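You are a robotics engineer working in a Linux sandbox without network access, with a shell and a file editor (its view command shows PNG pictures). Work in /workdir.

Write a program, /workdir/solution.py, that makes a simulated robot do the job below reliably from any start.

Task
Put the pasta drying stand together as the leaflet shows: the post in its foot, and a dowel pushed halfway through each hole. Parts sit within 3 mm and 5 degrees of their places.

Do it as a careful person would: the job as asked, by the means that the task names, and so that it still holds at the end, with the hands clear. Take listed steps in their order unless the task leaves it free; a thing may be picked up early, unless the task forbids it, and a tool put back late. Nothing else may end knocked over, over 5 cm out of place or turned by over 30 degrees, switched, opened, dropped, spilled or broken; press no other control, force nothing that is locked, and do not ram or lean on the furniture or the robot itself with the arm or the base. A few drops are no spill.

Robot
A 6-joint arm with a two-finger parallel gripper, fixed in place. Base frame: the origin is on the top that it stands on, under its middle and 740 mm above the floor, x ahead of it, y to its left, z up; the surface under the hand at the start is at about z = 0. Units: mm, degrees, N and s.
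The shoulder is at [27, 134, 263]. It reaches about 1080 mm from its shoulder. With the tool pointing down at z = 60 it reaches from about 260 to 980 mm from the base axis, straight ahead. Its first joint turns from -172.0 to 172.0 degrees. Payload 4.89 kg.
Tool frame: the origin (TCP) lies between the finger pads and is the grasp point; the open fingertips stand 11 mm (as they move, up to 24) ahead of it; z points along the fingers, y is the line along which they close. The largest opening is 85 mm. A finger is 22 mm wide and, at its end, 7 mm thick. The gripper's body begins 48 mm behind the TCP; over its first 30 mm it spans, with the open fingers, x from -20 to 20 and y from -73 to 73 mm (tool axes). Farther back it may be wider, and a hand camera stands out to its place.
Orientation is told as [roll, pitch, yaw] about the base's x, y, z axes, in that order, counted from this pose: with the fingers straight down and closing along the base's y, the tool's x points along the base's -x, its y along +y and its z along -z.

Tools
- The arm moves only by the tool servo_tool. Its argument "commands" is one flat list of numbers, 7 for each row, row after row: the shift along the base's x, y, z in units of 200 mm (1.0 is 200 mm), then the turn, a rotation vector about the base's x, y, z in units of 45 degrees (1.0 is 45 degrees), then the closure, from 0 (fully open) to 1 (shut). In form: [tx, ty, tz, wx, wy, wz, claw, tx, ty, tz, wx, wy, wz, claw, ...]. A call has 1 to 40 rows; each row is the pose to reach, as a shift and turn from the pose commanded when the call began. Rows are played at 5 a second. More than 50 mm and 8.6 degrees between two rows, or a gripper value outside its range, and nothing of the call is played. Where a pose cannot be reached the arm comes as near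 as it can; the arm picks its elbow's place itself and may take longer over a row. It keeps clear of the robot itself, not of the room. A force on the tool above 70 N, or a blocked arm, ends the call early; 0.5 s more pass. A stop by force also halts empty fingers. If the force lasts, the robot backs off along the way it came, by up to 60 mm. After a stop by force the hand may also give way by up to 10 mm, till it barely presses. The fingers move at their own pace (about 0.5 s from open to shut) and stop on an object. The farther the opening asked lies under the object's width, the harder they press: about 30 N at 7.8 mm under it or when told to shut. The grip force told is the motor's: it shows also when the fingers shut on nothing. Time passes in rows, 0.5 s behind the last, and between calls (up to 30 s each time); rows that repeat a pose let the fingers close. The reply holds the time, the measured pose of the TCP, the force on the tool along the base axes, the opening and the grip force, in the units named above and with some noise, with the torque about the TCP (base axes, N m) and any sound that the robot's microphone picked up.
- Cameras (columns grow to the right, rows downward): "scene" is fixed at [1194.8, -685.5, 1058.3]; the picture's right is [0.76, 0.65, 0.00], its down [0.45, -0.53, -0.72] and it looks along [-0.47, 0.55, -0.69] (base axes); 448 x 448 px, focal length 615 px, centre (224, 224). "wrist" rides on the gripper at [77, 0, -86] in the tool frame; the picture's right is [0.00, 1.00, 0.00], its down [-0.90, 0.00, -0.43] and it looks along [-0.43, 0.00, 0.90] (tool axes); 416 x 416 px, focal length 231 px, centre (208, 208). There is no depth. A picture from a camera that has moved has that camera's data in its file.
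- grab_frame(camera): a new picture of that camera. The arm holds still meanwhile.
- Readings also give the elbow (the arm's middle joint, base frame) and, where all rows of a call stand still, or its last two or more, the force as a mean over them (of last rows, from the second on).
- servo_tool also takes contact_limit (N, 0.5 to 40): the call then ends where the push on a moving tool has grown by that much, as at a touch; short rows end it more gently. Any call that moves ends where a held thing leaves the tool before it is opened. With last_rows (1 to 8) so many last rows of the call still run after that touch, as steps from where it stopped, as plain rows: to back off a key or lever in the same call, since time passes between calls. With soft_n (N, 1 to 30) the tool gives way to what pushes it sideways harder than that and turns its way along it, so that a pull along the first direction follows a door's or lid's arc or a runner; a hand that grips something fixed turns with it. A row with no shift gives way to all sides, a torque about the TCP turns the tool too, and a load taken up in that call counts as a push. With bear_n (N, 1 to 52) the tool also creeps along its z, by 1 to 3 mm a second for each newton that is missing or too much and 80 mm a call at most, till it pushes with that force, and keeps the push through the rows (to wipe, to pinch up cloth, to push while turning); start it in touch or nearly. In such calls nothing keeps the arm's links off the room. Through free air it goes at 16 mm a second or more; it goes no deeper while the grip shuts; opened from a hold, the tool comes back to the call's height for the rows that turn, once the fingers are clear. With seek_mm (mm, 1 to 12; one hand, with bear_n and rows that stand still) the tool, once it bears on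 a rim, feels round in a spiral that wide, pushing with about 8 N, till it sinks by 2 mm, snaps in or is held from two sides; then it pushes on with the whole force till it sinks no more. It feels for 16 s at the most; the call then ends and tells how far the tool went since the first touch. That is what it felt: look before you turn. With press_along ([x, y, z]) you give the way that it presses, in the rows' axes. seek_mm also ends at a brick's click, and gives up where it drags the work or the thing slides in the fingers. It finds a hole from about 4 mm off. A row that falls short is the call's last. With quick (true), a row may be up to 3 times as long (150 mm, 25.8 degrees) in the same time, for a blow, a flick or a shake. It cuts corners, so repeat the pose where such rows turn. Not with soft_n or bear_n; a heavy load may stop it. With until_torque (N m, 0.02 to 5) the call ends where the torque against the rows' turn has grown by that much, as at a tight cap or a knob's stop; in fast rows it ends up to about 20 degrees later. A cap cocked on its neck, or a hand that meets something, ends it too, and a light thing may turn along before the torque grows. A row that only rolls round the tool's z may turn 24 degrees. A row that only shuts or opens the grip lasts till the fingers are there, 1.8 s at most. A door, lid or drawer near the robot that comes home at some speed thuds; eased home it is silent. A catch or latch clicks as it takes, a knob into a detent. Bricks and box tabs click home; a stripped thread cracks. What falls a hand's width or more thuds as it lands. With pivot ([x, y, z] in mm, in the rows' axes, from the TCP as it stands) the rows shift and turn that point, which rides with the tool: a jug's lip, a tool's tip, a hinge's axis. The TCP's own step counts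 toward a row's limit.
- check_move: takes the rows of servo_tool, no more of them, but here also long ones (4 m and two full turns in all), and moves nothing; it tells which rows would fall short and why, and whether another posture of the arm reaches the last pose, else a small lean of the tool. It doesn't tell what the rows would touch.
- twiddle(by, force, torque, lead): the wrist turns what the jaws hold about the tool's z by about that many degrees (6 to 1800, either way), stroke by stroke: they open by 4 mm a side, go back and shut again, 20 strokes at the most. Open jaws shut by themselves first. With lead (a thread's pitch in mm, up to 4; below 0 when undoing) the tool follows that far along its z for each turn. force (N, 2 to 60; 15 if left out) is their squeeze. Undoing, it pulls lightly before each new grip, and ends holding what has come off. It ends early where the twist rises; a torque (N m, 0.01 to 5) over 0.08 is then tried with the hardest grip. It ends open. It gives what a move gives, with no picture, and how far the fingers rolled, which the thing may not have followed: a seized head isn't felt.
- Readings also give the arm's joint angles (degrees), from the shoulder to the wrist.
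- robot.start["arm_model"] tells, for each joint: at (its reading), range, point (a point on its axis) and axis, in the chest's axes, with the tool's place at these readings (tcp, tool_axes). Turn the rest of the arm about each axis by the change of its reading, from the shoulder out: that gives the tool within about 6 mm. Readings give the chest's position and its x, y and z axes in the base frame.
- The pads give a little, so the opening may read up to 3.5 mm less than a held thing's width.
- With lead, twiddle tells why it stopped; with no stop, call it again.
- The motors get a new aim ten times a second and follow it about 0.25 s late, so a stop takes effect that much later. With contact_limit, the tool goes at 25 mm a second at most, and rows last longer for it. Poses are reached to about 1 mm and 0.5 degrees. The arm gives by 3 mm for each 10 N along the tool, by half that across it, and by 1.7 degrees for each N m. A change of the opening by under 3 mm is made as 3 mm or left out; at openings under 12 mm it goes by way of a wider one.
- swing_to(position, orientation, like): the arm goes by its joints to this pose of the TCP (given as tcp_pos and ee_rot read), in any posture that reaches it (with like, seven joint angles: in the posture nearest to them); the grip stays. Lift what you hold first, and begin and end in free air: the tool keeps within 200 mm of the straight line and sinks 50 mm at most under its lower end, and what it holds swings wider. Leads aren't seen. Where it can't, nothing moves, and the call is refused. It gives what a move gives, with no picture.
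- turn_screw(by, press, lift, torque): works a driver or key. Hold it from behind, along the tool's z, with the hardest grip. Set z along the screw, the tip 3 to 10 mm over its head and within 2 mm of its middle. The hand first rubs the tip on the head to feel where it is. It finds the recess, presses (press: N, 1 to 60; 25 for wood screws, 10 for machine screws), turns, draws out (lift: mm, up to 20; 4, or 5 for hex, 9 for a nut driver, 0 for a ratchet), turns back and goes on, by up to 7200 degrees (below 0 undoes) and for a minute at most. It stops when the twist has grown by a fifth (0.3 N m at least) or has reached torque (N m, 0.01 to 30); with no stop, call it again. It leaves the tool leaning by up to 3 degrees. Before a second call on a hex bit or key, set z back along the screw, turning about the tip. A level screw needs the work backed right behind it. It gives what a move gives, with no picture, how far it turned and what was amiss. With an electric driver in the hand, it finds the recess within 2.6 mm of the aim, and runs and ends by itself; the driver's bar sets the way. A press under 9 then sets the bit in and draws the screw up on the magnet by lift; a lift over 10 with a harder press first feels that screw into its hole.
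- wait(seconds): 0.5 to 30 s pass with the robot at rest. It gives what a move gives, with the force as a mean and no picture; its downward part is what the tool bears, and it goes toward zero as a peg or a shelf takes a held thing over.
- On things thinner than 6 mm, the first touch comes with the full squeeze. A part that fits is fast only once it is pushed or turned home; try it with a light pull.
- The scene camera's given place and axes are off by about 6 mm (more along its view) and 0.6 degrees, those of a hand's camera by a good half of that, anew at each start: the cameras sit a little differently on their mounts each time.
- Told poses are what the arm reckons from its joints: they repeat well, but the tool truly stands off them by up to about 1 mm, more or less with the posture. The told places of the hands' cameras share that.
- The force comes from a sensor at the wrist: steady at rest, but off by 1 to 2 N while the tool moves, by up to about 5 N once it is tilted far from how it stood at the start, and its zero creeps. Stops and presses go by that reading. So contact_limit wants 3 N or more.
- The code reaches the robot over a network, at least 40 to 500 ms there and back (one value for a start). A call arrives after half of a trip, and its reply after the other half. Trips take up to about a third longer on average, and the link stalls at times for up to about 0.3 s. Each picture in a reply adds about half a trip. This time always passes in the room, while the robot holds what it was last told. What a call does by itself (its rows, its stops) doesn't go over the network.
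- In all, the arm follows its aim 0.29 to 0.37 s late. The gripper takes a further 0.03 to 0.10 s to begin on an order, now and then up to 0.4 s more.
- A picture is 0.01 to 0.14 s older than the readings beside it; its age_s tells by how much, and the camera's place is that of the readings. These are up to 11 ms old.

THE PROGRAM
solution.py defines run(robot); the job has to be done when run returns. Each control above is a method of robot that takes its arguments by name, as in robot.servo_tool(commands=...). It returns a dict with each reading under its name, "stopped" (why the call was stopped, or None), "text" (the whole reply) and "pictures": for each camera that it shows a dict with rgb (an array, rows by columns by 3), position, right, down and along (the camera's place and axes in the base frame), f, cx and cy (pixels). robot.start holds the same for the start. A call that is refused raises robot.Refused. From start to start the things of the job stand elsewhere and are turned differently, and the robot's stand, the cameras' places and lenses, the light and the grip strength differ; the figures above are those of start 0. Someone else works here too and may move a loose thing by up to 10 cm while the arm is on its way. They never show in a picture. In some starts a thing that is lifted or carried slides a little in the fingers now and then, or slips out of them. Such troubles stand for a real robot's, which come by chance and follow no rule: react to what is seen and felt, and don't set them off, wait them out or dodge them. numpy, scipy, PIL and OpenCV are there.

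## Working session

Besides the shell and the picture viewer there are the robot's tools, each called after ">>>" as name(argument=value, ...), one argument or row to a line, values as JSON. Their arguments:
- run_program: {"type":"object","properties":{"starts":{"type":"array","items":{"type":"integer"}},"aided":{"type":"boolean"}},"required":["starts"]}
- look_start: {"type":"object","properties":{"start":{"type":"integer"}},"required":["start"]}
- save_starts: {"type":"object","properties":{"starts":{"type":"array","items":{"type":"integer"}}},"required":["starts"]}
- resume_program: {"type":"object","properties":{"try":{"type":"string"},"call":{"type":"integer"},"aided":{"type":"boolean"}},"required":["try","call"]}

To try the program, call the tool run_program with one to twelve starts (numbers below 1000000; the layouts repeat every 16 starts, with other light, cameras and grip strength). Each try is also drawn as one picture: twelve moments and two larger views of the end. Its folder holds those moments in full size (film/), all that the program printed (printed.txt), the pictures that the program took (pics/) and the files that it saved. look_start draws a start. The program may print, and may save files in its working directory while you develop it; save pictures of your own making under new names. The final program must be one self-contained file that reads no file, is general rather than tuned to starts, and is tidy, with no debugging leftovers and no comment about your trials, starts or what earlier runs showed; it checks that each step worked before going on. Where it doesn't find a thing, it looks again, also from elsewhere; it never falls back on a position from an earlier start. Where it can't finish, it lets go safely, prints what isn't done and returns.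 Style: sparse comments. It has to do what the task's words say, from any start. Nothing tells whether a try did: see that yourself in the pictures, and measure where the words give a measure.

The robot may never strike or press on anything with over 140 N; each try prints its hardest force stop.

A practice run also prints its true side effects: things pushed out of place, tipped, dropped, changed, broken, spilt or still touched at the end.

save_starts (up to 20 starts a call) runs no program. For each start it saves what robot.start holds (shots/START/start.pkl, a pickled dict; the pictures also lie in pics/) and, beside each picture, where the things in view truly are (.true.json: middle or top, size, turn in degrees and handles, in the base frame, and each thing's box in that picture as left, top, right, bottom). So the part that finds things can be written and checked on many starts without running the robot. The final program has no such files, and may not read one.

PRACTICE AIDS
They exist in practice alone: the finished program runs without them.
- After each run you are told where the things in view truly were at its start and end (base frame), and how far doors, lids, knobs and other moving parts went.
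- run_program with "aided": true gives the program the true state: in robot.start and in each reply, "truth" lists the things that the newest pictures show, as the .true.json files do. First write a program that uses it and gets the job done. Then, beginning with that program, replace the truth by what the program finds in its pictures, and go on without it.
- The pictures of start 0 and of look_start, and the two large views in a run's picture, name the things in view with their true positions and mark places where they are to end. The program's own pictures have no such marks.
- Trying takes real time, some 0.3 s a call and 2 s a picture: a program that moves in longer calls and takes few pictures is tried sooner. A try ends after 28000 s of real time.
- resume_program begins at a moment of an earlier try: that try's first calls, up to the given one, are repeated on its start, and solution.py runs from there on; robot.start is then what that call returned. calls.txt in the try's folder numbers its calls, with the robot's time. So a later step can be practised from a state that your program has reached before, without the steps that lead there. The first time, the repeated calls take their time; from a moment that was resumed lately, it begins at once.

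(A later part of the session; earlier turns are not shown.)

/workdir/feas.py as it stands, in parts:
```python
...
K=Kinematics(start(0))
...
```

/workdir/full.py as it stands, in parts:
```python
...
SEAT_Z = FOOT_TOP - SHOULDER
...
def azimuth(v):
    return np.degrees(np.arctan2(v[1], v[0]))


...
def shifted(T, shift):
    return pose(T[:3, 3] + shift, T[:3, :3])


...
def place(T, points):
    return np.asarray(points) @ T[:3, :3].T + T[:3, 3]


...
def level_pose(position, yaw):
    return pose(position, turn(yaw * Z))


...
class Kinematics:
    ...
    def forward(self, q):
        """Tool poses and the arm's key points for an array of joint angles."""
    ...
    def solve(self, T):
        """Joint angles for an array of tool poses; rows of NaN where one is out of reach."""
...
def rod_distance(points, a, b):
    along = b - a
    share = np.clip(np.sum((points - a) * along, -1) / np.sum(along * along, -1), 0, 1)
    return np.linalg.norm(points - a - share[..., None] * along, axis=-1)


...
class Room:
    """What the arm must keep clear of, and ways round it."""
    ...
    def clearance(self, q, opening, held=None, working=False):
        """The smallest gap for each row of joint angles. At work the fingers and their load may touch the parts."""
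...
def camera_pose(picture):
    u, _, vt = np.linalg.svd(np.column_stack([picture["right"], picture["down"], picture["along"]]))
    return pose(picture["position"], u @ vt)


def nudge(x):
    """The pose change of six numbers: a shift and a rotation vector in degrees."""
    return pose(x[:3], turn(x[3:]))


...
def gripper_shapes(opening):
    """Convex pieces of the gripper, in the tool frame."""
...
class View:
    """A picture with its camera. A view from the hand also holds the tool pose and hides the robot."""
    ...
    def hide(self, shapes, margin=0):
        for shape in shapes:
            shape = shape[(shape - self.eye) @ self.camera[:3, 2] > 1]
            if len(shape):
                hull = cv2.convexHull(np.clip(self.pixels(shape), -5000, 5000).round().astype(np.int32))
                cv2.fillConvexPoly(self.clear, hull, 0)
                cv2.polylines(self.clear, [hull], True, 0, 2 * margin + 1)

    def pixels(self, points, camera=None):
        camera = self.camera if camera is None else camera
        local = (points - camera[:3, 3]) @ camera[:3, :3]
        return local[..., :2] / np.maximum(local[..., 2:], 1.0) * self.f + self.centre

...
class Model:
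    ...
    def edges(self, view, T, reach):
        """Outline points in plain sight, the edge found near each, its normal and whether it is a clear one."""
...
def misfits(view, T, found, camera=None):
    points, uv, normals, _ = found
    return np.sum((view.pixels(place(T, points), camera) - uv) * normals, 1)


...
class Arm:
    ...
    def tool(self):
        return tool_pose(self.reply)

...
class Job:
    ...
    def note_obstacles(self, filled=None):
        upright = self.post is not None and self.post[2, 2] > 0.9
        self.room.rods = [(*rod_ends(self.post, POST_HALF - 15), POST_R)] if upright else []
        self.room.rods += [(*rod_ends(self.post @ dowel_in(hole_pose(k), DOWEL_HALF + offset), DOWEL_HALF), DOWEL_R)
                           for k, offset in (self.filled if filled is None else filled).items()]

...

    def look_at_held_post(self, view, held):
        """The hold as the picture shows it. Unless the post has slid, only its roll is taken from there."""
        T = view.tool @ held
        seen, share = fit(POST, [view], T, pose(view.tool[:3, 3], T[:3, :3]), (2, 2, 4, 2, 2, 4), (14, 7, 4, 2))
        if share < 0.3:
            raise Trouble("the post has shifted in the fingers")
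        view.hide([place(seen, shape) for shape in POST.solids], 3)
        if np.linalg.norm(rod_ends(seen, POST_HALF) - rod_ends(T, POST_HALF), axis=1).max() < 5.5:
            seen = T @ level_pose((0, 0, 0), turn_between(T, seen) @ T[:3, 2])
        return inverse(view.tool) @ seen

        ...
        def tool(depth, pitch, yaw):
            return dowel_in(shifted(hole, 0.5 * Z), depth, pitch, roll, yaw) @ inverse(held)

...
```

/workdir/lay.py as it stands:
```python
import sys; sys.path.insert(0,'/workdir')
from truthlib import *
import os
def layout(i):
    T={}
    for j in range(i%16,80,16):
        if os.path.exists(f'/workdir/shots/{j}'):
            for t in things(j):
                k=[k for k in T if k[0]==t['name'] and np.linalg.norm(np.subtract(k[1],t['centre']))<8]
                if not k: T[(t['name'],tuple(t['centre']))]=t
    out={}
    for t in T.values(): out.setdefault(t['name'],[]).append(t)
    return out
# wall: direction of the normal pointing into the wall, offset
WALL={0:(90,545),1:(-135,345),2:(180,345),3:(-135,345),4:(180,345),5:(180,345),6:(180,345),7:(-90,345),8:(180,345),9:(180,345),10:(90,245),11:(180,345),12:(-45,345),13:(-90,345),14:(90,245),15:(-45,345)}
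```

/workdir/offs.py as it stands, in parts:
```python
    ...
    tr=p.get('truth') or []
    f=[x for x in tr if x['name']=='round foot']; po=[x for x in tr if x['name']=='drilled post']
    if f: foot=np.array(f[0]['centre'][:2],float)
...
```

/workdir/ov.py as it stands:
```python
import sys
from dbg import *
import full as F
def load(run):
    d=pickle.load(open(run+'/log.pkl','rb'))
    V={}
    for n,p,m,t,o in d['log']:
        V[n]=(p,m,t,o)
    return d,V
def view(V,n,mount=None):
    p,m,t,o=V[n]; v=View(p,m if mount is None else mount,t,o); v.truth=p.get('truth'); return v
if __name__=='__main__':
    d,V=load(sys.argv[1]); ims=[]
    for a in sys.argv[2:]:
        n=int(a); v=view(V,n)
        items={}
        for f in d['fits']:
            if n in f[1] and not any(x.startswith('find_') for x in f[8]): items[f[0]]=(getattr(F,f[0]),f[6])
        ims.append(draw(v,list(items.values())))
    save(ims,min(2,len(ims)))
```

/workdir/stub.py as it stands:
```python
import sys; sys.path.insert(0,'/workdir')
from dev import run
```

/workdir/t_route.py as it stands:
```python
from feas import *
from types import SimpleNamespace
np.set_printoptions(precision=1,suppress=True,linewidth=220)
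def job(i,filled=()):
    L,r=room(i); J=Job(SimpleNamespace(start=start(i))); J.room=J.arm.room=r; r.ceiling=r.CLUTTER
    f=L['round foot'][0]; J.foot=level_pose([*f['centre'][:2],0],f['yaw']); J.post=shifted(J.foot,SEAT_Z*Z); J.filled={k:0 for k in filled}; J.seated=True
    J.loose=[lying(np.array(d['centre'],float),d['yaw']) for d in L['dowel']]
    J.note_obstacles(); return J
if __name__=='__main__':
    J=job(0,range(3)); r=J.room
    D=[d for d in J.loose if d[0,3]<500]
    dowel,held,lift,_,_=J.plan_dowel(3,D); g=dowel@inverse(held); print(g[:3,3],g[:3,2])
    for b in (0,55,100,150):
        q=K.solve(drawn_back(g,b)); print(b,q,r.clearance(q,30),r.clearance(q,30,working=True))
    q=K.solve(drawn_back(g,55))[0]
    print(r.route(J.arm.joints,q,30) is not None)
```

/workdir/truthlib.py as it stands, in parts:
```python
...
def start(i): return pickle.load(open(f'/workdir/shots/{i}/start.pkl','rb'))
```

```bash
cd /workdir && sed -n '/> fill_hole \[4\]/,$p' runs/023_start65/out.txt | cut -c1-190 | sed -n '1,22p;48,130p'; python ov.py runs/023_start65 343 385 418 369
```

```text
> fill_hole [4] #336 652s
  > insert_dowel [4] #336 652s
    > take_dowel [4] #336 652s
      > locate_dowel [4] #336 652s
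        > plan_dowel [4] #337 653s
          = [ 714.2 -485.9   21. ] ((0, 0), 130) draw [0. 0. 2.]
        find_dowels [339] [ 715.3 -487.3   21. ]ERR [ 0.3 -0.3  0. ] yaw
        > plan_dowel [4] #339 656s
          = [ 715.3 -487.3   21. ] ((0, 0), 130) draw [0. 0. 2.]
      fit HELD_DOWEL [343] share 0.93 moved [-0.6  0.5  0. ] [ 0.  -0.   0.1] ERR [0.3 0.5 0. ] yaw -43.0/-43.5 true 136.0 tilt 90.0 true 9
      > take [10.0] #343 664s
        #344 [ 665.2 -438.8   65.9] F [-0.7  0.2  0.1] w 30.0
        #345 [ 676.1 -449.1   35.4] F [-0.8 -0.1  0.5] w 30.0
        #346 [ 676.1 -449.    35.4] F [-0.9 -0.   0.5] w 9.6
        #347 [ 675.8 -448.9  109.8] F [-0.7  0.  -0.2] w 9.6
    > aim [4, 0, 0] #347 673s
      fit HELD_DOWEL [349] share 0.96 moved [-1.1  0.9 -0.7] [-0.2 -0.  -0. ] ERR [0.7 0.2 1.8] yaw 91.1/-96.2 true 84.0 tilt 92.1 true 8
      fit SEATED_POST [349] share 0.72 moved [0.  0.2 2.4] [-0.3  0.  -0. ] ERR [0.7 0.5 1.9] yaw 143.5/-84.4 true 144.0 tilt 0.2 true 0
    > push [0, 130.0] #349 679s
      #350 [ 360.6 -149.3  245.6] F [-0.2 -0.4  0.2] w 9.6
      #351 [ 359.3 -158.6  245.3] F [-0.4  0.3  0.5] w 9.6
      #352 [ 358.6 -168.9  245. ] F [-0.2  0.2  0.1] w 9.6
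  > centre_dowel [4] #369 721s
    > check_stand [] #369 721s
      fit DISC [372] share 0.72 moved [0.4 0.1 0. ] [ 0. -0.  0.] ERR [ 1.   0.9 -0.6] yaw -35.8/152.8 true -126.0 tilt 0.0 true 0
      fit SEATED_POST [372] share 0.56 moved [ 0. -0. -0.] [ 0.3 -0.   0. ] ERR [ 0.6  0.3 -0.5] yaw 143.5/-95.2 true 144.0 tilt 0.3 true 0
    > measure_dowel [4] #372 724s
      fit DOWEL [372] share 0.77 moved [-0.  -0.2  0. ] [-0.   0.   0.1] ERR [ 0.4  0.  -1.3] yaw 84.8/-96.4 true 83.0 tilt 90.3 true 9
      = {0: 0.7, 1: 1.2, 2: 0.5, 3: 0.0, 4: -1.0}
> fill_hole [5] #372 724s
  > insert_dowel [5] #372 724s
    > take_dowel [5] #372 724s
      > locate_dowel [5] #372 724s
        > plan_dowel [5] #373 725s
          = [431.  -53.8  21. ] ((180, 12), 130) draw [0. 0. 2.]
        find_dowels [375] [428.6 -53.8  21. ]ERR [-0.4  1.2  0. ] yaw
        > plan_dowel [5] #375 729s
          = [428.6 -53.8  21. ] ((180, 12), 130) draw [0. 0. 2.]
      fit HELD_DOWEL [378] share 0.92 moved [0.8 0.8 0. ] [0. 0. 0.] ERR [0.7 0.8 0. ] yaw 113.7/-66.0 true 114.0 tilt 90.0 true 9
      > take [10.0] #378 734s
        #379 [401.6   9.   65.9] F [-0.3  0.3  0.5] w 30.5
        #380 [406.9  -4.1  35. ] F [-0.5  0.1  0.8] w 30.5
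        #381 [407.5  -4.4  35. ] F [-0.5  0.2  0.8] w 9.6
        #382 [407.6  -4.3 109.3] F [ 0.  -0.  -0.7] w 9.6
    > aim [5, 180, 12] #382 740s
      fit HELD_DOWEL [385] share 0.81 moved [-0.1  0.6  0.5] [ 0.1 -0.2  0. ] ERR [-0.7 -0.3  1. ] yaw -146.9/113.3 true -67.0 tilt 92.1 true 4
      fit SEATED_POST [385] share 0.73 moved [0.  1.4 2.9] [-0.2  0.   0. ] ERR [-1.1 -0.4  2.3] yaw 143.5/-120.2 true 144.0 tilt 0.4 true 0
    > push [12, 130.0] #385 753s
      #386 [ 421.  -545.4  270.5] F [-0.3 -0.9 -0.1] w 9.6
      #387 [ 417.5 -536.8  270.2] F [-0.2 -0.8 -0.4] w 9.6
      #388 [ 414.1 -527.4  269.7] F [ 0.3 -0.2 -0.9] w 9.6
      #389 [ 409.8 -518.3  269.9] F [-0.4 -0.8 -1. ] w 9.6
      #390 [ 405.7 -508.4  269.6] F [-0.2 -1.1 -0.9] w 9.6
      #391 [ 401.4 -499.8  268.7] F [-0.1 -0.8 -0.8] w 9.6
      #392 [ 397.4 -490.6  268.4] F [ 0.1 -0.8 -0.2] w 9.6
      #393 [ 391.1 -475.8  268.4] F [ 0.  -0.7 -0.7] w 9.6
      #394 [ 385.4 -461.8  267.4] F [ 0.2 -1.4 -1.9] w 9.6
      #395 [ 378.4 -446.7  267.2] F [ 1.  -1.8 -1.4] w 9.6
      #396 [ 386.4 -464.   267.2] F [-1.5  1.5 -2. ] w 9.6
      #397 [ 380.1 -450.5  269.3] F [ 0.8 -2.  -1.2] w 9.6
      #398 [ 387.9 -468.3  270.2] F [-0.3  0.1 -4.2] w 9.6
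      #399 [ 381.8 -454.3  265.1] F [ 0.8 -1.4 -1.6] w 9.6
      #400 [ 375.6 -439.4  264.9] F [ 0.2 -2.  -2.4] w 9.6
      #401 [ 382.9 -457.8  265. ] F [-1.2  1.6 -3.1] w 9.6
      #402 [ 380.  -442.3  267.2] F [ 0.6 -1.4 -1.5] w 9.6
      #403 [ 373.5 -427.2  266.6] F [ 1.2 -1.3 -1.6] w 9.6
      #404 [ 365.8 -412.3  265.7] F [ 0.8 -1.7 -2.2] w 9.6
      #405 [ 359.1 -398.8  266.4] F [ 1.3 -2.5 -0.4] w 9.6
      #406 [ 367.3 -415.7  265. ] F [-0.7  1.5 -1.4] w 9.6
      #407 [ 358.4 -403.5  265.5] F [ 0.3 -2.5 -0.6] w 9.6
      #408 [ 365.2 -421.2  266.1] F [-0.7  0.8 -1.7] w 9.6
      #409 [ 362.9 -405.5  266.3] F [-0.  -1.7 -2.8] w 9.6
      #410 [ 358.1 -396.6  265.8] F [ 0.6 -1.9 -2.5] w 9.6
      #411 [ 363.5 -408.2  266.9] F [-0.7  0.5 -2.2] w 9.6
      #412 [ 356.4 -397.8  264.8] F [ 0.3 -1.6 -1.8] w 9.6
      #413 [ 358.8 -405.5  263.5] F [-0.4 -0.4 -1.7] w 9.6
      = 130.0
    > release [24] #413 830s
  > centre_dowel [5] #415 833s
    > check_stand [] #415 833s
      fit DISC [418] share 0.17 moved [-1.2  3.5 -0. ] [-0. -0.  0.] ERR [-4.3 25.6 -0.6] yaw -35.8/152.6 true -126.0 tilt 0.0 true 0
      fit DISC [418] share 0.30 moved [-3.4  0.9  0. ] [-0. -0. -0.] ERR [ 75.3 121.9   0. ] yaw -0.0/173.3 true -126.0 tilt 0.0 true 0
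      fit DISC [418] share 0.32 moved [0.  0.3 0. ] [ 0.  -0.   1.8] ERR [ 75.4 122.1   0. ] yaw -27.4/-168.4 true -126.0 tilt 0.0 true 0
      !! the foot was not found
    !! the foot was not found
  !! the foot was not found
```

View /workdir/view/a.png

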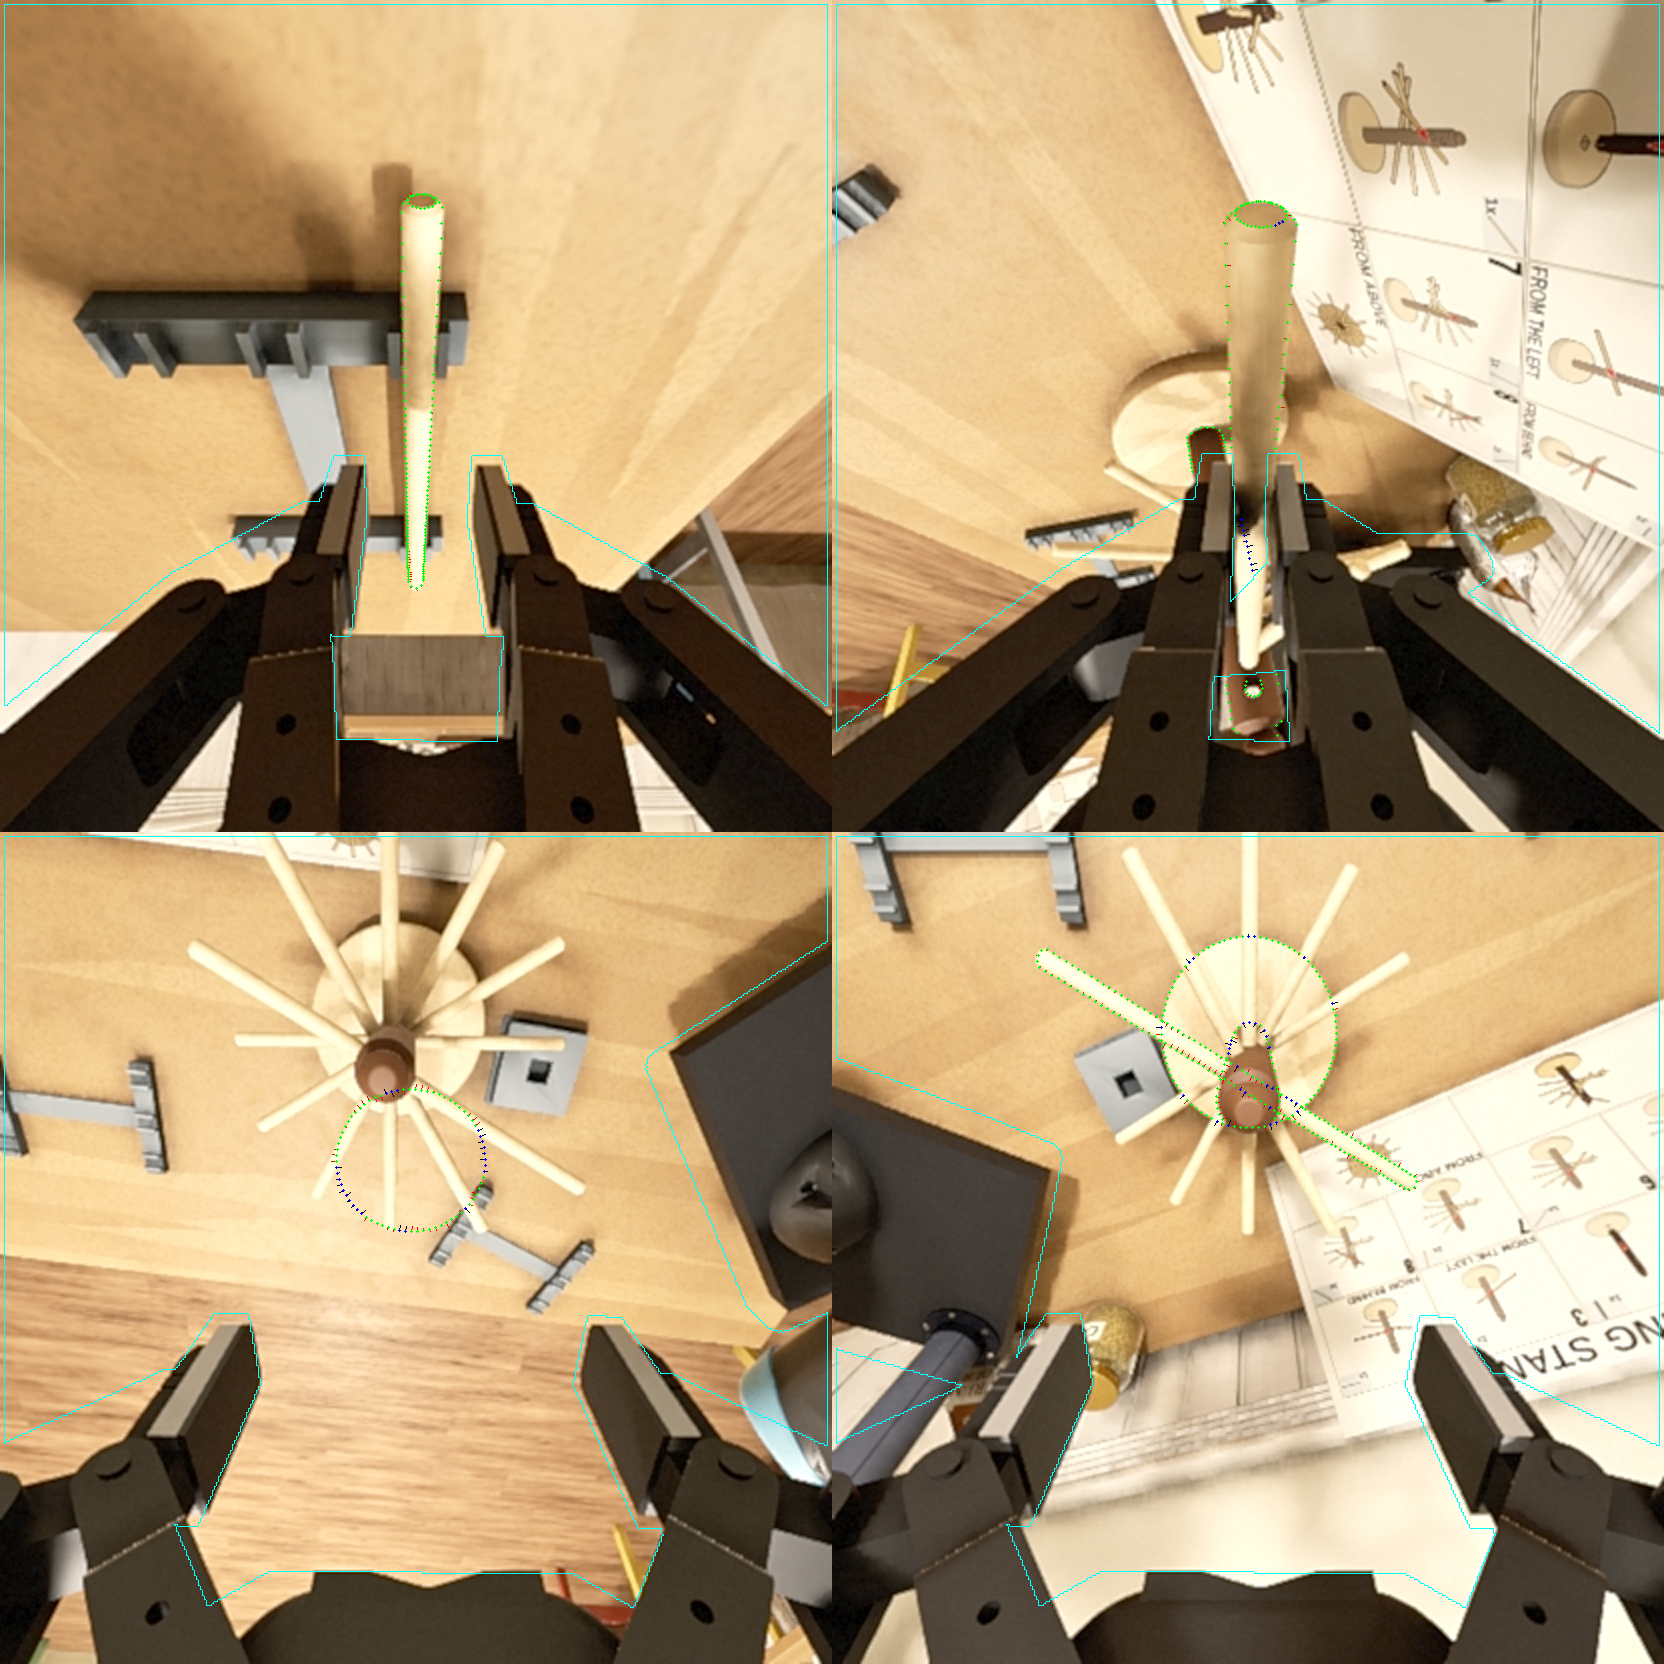

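```bash
cd /workdir && sed -n '338,346p' runs/023_start65/calls.txt | cut -c1-220; cat > t_a.py <<'EOF'
from ov import *
import t_route
from feas import K
d,V=load('runs/023_start65')
J=t_route.job(1); J.foot=level_pose((337,-355,0),143.5); J.post=shifted(J.foot,SEAT_Z*Z); J.filled={k:0 for k in range(4)}; J.note_obstacles(); r=J.room
for n in (339,343):
    T=V[n][2]; q=K.solve(T); print(n,T[:3,3],q,r.clearance(q,30))
    _,key=K.forward(q)
    for k,v in key.items(): print('  ',k,v[0],[round(float(rod_distance(v[0],a,b))) for a,b,_ in r.rods])
    for a,b,rad,_ in r.LINKS:
        P=np.linspace(key[a][0],key[b][0],30); print('  ',a,b,rad,[round(float(rod_distance(P,x,y).min()-rr)) for x,y,rr in r.rods])
EOF
python t_a.py
```

```text
338 761.0 s servo_tool
339 761.1 s grab_frame
340 763.5 s servo_tool
341 768.6 s servo_tool
342 770.0 s servo_tool
343 770.2 s grab_frame
344 771.7 s servo_tool
345 774.4 s servo_tool
346 776.0 s servo_tool
339 [ 628.5 -463.8  240. ] [[-51.8  32.   82.  122.   83.9 143.4]] [86.8]
   shoulder [168.5  85.4 263.1] [472, 393, 442, 479, 421]
   elbow [307.7 -91.5 623.6] [438, 536, 539, 515, 466]
   fore [ 204.7 -172.5  623.6] [415, 508, 502, 500, 476]
   wrist1 [ 426.2 -454.1  464.3] [232, 338, 326, 316, 296]
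   wrist2 [ 526.1 -375.5  464.3] [268, 352, 319, 306, 312]
   wrist3 [ 587.4 -453.4  478.3] [337, 381, 359, 363, 381]
   shoulder elbow 52 [384, 384, 427, 444, 382]
   elbow fore 62 [398, 503, 497, 495, 461]
   fore wrist1 46 [210, 333, 321, 311, 291]
   wrist1 wrist2 54 [215, 332, 311, 301, 291]
   wrist2 wrist3 48 [251, 347, 314, 301, 307]
343 [ 659.1 -433.8   84.2] [[-46.8  43.6  98.7 167.5  88.5  -2.9]] [12.1]
   shoulder [160.7  94.4 263.1] [483, 403, 451, 490, 433]
   elbow [ 361.2 -119.3  570.9] [379, 488, 482, 447, 398]
   fore [ 265.5 -209.   570.9] [338, 450, 442, 428, 399]
   wrist1 [ 429.5 -383.9  260.7] [97, 137, 111, 107, 110]
   wrist2 [ 522.2 -296.9  260.7] [194, 206, 143, 108, 133]
   wrist3 [ 584.2 -363.   303.2] [249, 237, 193, 191, 229]
   shoulder elbow 52 [347, 379, 417, 413, 351]
   elbow fore 62 [321, 445, 437, 423, 390]
   fore wrist1 46 [58, 132, 106, 102, 105]
   wrist1 wrist2 54 [80, 132, 105, 90, 105]
   wrist2 wrist3 48 [177, 201, 138, 103, 128]
```

```bash
cd /workdir && cat > t_dist.py <<'EOF'
from ov import *
import sys
for run in sys.argv[1:]:
    d,V=load(run)
    items=[]
    for f in d['fits']:
        if f[0] in('DISC','FOOT','SEATED_POST','POST','DOWEL') and f[7]>0.6 and not any(x.startswith('find_') or x in('look_at_held_post','measure_dowel') for x in f[8]):
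            for n in f[1]:
                v=view(V,n); v.clear=np.pad(np.ones(np.subtract(v.rgb.shape[:2],4),np.uint8),2); v.hide([place(v.tool,s) for s in gripper_shapes(v.opening)])
                tr=[t for t in v.truth if t['name']==('round foot' if f[0] in('DISC','FOOT') else 'drilled post')]
                if not tr or f[0] in('DOWEL','POST'): continue
                m=getattr(F,f[0]); fo=m.edges(v,f[6],2); g=fo[3]&(np.abs(misfits(v,f[6],fo))<1)
                c=np.array(tr[0]['centre'],float); c[2]=0 if f[0] in('DISC','FOOT') else SEAT_Z
                if f[0]=='SEATED_POST' and tr[0]['tilt']>0: continue
                T=level_pose(c,azimuth(f[6][:3,0]))
                items.append((v,T,[a[g] for a in fo],f[8][0],V[n][1]))
    mount=items[-1][4]
    def err(x,use):
        x=x*use; out=[]
        for v,T,(P,uv,nr,_),_,_ in items:
            cam=v.tool@mount@nudge(x[:6]); L=(place(T,P)-cam[:3,3])@cam[:3,:3]; u=L[:,:2]/L[:,2:]
            r2=(u*u).sum(1,keepdims=True); p=u*(1+x[6]*.01+x[7]*.01*r2)*v.f+v.centre
            out.append(((p-uv)*nr).sum(1)+x[8]*.1)
        return out
    for use in ([0]*9,[1]*6+[0,0,1],[1]*7+[0,1],[1]*9):
        use=np.array(use); x=least_squares(lambda x:np.concatenate(err(x,use)+[x*.3]),np.zeros(9),loss='soft_l1',f_scale=.5).x
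        e=err(x,use); print(run,len(items),x*use,'rms %.2f'%np.sqrt(np.mean(np.concatenate(e)**2)),'aim %.2f'%np.sqrt(np.mean(np.concatenate([a for a,i in zip(e,items) if i[3]=='aim']+[[0]])**2)))
EOF
python t_dist.py runs/023_start65 runs/021_start48
```

```text
runs/023_start65 48 [0. 0. 0. 0. 0. 0. 0. 0. 0.] rms 0.71 aim 1.64
runs/023_start65 48 [-1.26 -1.68  2.47 -0.11  0.14  0.28  0.    0.   -4.16] rms 0.44 aim 0.76
runs/023_start65 48 [-1.15 -1.09  0.87  0.01  0.12  0.28  0.68  0.   -4.59] rms 0.44 aim 0.71
runs/023_start65 48 [-1.11 -0.92  0.19  0.04  0.11  0.28  0.69  0.46 -4.66] rms 0.43 aim 0.72
runs/021_start48 22 [0. 0. 0. 0. 0. 0. 0. 0. 0.] rms 0.64 aim 1.80
runs/021_start48 22 [ 0.15 -0.43  0.46  0.01 -0.2   0.42  0.    0.   -3.12] rms 0.36 aim 0.47
runs/021_start48 22 [ 0.15 -0.45  0.5   0.   -0.2   0.42 -0.02  0.   -3.1 ] rms 0.36 aim 0.47
runs/021_start48 22 [ 0.14 -0.35  0.01  0.01 -0.19  0.4  -0.06  0.39 -3.07] rms 0.36 aim 0.47
```

```bash
cd /workdir && cat > solution.py <<'EOF'
import numpy as np
def run(robot):
    def show(tag):
        r=robot.grab_frame(camera='scene')
        print(tag,[(t['centre'],t['tilt']) for t in r['truth'] if t['name'] in('drilled post','round foot')])
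    print(robot.start['tcp_pos'],robot.start['joint angles'],robot.start['ft_force'])
    show('now'); robot.wait(seconds=2); show('later')
    for d in ((0,0,10),(0,0,10),(0,0,-20),(0,0,-10),(0,0,-10)):
        r=robot.servo_tool(commands=[d[0]/200,d[1]/200,d[2]/200,0,0,0,1-30/85]*3); show(r['tcp_pos']); print(r['joint angles'],r['elbow'])
EOF
```

```text
(no output)
```

>>> resume_program(
  try="023_start65",
  call=342,
  aided=true,
)

```text
start 65: the program ran to its end; ended at 782 s after 13 calls; force stops 0; side effects: pasta post is still touched; picture: runs/024_start65/film.png
truly, at the start (base frame, mm): round foot middle [393.0, -391.0, 14.0], turned -126.0 degrees; drilled post middle [525.0, -237.0, 143.0], turned 35.0 degrees; dowel middle [712.0, -489.0, 21.0], turned 136.0 degrees; dowel middle [680.0, -524.0, 21.0], turned 136.0 degrees; dowel middle [649.0, -556.0, 21.0], turned 136.0 degrees; dowel middle [430.0, -54.0, 21.0], turned 114.0 degrees; dowel middle [387.0, -73.0, 21.0], turned 114.0 degrees; dowel middle [346.0, -91.0, 21.0], turned 114.0 degrees; post block middle [251.0, -258.0, 13.0], turned 135.0 degrees; leaflet middle [309.0, -639.0, 133.0], turned 138.0 degrees; dowel rest middle [387.0, -73.0, 11.0], turned 114.0 degrees; orzo jar middle [-88.0, -329.0, 63.0], turned 145.0 degrees
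truly, at the end (base frame, mm): round foot middle [337.0, -355.0, 14.0], turned -126.0 degrees; dowel middle [715.0, -487.0, 21.0], turned 136.0 degrees; dowel middle [333.0, -354.0, 128.0], turned -36.0 degrees; dowel middle [429.0, -55.0, 21.0], turned 114.0 degrees; dowel middle [330.0, -355.0, 201.0], turned -127.0 degrees; dowel rest middle [683.0, -520.0, 11.0], turned 136.0 degrees; leaflet middle [309.0, -639.0, 133.0], turned 138.0 degrees; post block middle [251.0, -258.0, 13.0], turned 135.0 degrees
[659.2, -433.9, 84.3] [-46.8, 43.6, 0.0, 98.7, 167.4, 88.5, -2.9] [-0.9, -0.1, 0.0]
now [([337.0, -355.0, 14.0], 0), ([335.0, -354.0, 148.0], 1)]
later [([337.0, -355.0, 14.0], 0), ([335.0, -354.0, 148.0], 1)]
[659.3, -433.9, 94.4] [([337.0, -355.0, 14.0], 0), ([337.0, -355.0, 148.0], 0)]
[-46.8, 42.5, 0.0, 98.6, 166.3, 88.5, -2.9] [262.0, -204.9, 576.0]
[659.2, -434.0, 104.4] [([337.0, -355.0, 14.0], 0), ([337.0, -355.0, 148.0], 0)]
[-46.8, 41.4, 0.0, 98.6, 165.2, 88.5, -2.9] [258.0, -200.0, 582.0]
[659.3, -433.9, 84.5] [([337.0, -355.0, 14.0], 0), ([335.0, -354.0, 148.0], 1)]
[-46.8, 43.6, 0.0, 98.7, 167.4, 88.5, -2.9] [264.9, -209.0, 571.0]
[659.3, -433.9, 74.3] [([337.0, -355.0, 14.0], 0), ([333.0, -354.0, 148.0], 2)]
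[-46.8, 44.7, 0.0, 98.6, 168.4, 88.5, -2.9] [269.9, -213.1, 565.0]
[659.5, -434.0, 64.5] [([337.0, -355.0, 14.0], 0), ([332.0, -354.0, 148.0], 2)]
[-46.8, 45.8, 0.0, 98.5, 169.4, 88.5, -2.9] [273.2, -217.1, 559.0]
```

```bash
cd /workdir; cp stub.py solution.py; ls runs/024_start65/pics | head -20; cat > t_b.py <<'EOF'
from dbg import *
import json,glob,t_route
from feas import K
fs=sorted(glob.glob('runs/024_start65/pics/*scene.png')); f=fs[1] if len(fs)>7 else fs[0]; print(f)
j=json.load(open(f[:-4]+'.json')); j['rgb']=cv2.imread(f)[...,::-1]; v=View(j,camera_pose(j))
q=np.array([[-46.8,43.6,98.7,167.4,88.5,-2.9]]); T,key=K.forward(q); s=3
im=cv2.resize(cv2.imread(f),None,fx=s,fy=s,interpolation=cv2.INTER_CUBIC); raw=im.copy()
for a,b,rad,n in Room.LINKS:
    for p in np.linspace(key[a][0],key[b][0],n):
        uv=(v.pixels(p)+.5)*s; cv2.circle(im,tuple(uv.astype(int)),int(rad*v.f/((p-v.eye)@v.camera[:3,2])*s),(0,0,255),1)
for p in place(T[0],Room.BODY[:,:3]).tolist():
    pass
for sp in Room.BODY:
    p=place(T[0],sp[:3]); uv=(v.pixels(p)+.5)*s; cv2.circle(im,tuple(uv.astype(int)),int(sp[3]*v.f/((p-v.eye)@v.camera[:3,2])*s),(0,255,0),1)
uv=(v.pixels(np.array([337,-355,280.]))+.5)*s; cv2.circle(im,tuple(uv.astype(int)),5,(255,0,0),-1)
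cv2.imwrite('view/a.png',im)
EOF
python t_b.py
```

```text
392_scene.json
392_scene.png
394_scene.json
394_scene.png
396_scene.json
396_scene.png
398_scene.json
398_scene.png
400_scene.json
400_scene.png
402_scene.json
402_scene.png
404_scene.json
404_scene.png
runs/024_start65/pics/392_scene.png
```

View /workdir/view/a.png

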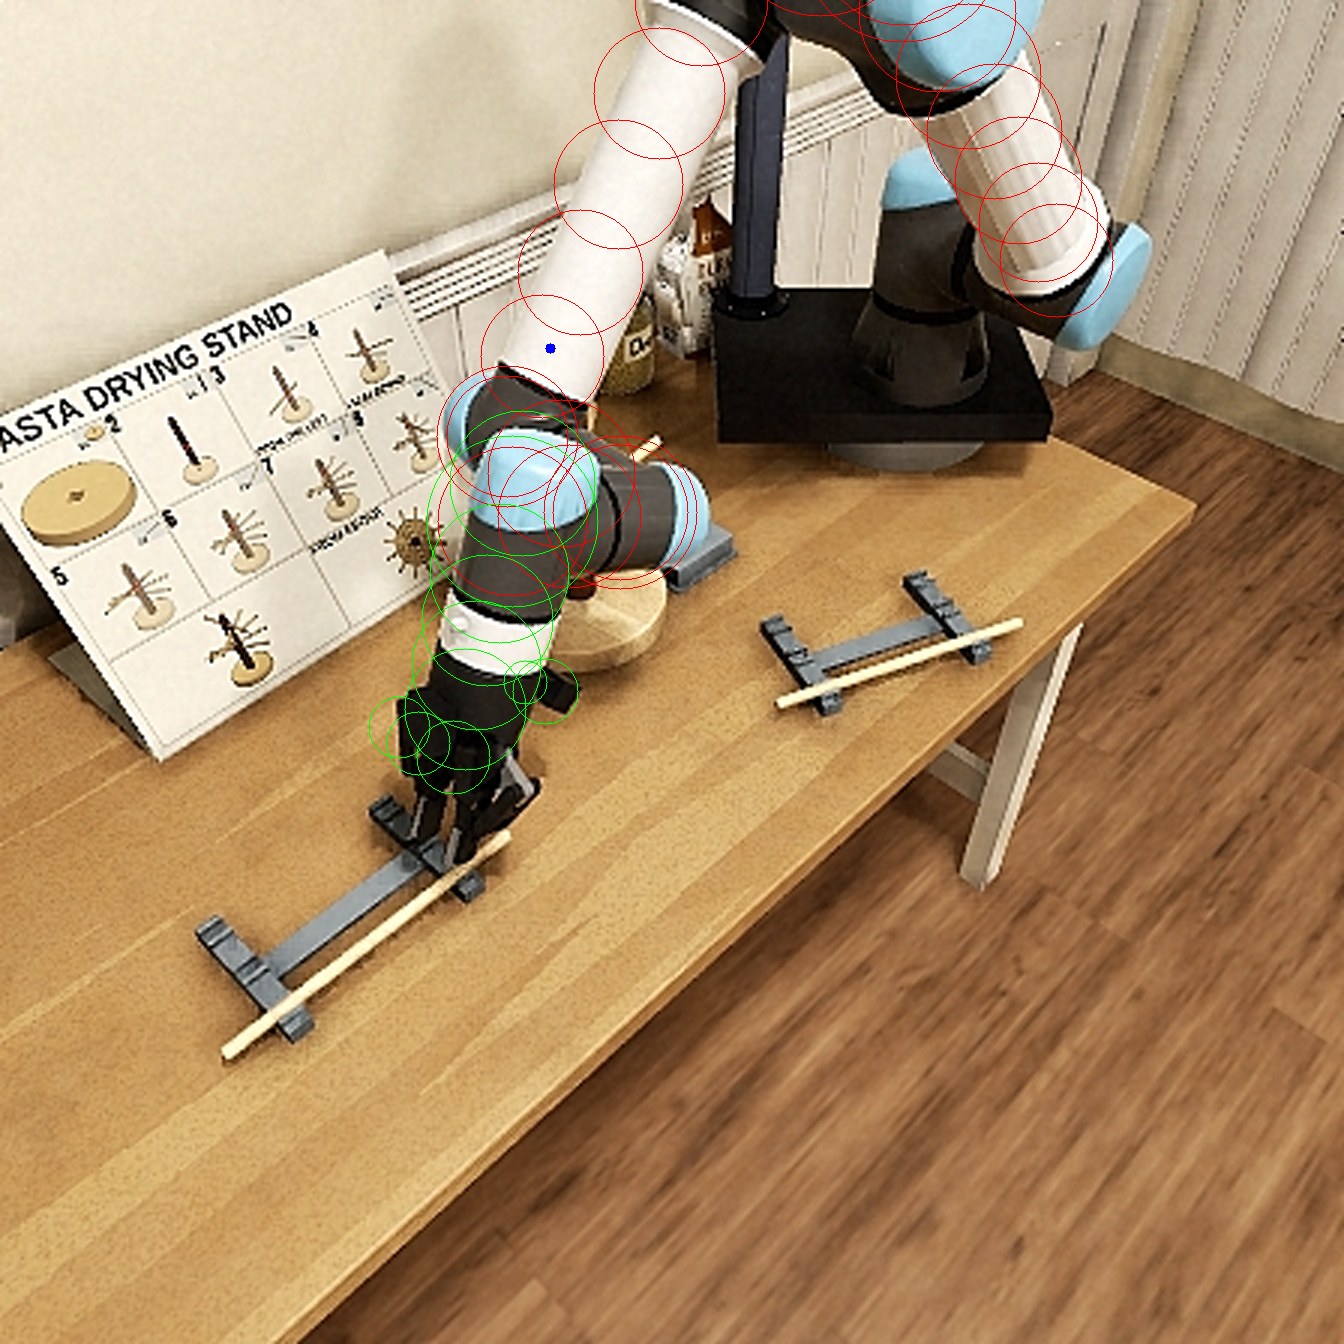

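```bash
cd /workdir && cut -c1-150 runs/023_start66/out.txt | head -20; python ov.py runs/023_start66 $(grep -o "find_post \[[0-9]*\]" runs/023_start66/out.txt | head -1 | tr -dc 0-9); python - <<'EOF'
import cv2,numpy as np
a=cv2.imread('/workdir/view/a.png'); b=cv2.resize(cv2.imread('/workdir/shots/2/pics/000_scene.png'),(832,832),interpolation=cv2.INTER_CUBIC)
cv2.imwrite('/workdir/view/a.png',np.hstack([a,b]))
EOF
```

```text
> survey [] #0 0s
  > rise [] #1 1s
  find_leaflet [4] [ -79.6 -820.8    0. ]
  > look_round [] #4 5s
  find_leaflet [4, 7, 9, 11, 13] [ -74.7 -822.     0.1]
  find_post [4, 7, 9, 11, 13] [-103.2 -415.2   17. ]ERR [-0.2 -1.2 -0. ] yaw
  > make_room [] #13 20s
  > calibrate [] #13 20s
    = {}
> seat_post [] #25 36s
  > take_post [] #25 36s
    > locate_post [] #25 36s
      find_post [28] [-102.8 -415.2   17.1]ERR [ 0.2 -1.2  0.1] yaw
    > plan_post_grasp [] #28 41s
      !! no way to take the post
    !! no way to take the post
  !! no way to take the post
> let_go [] #28 41s
> seat_post [] #28 41s
  > take_post [] #28 41s
```

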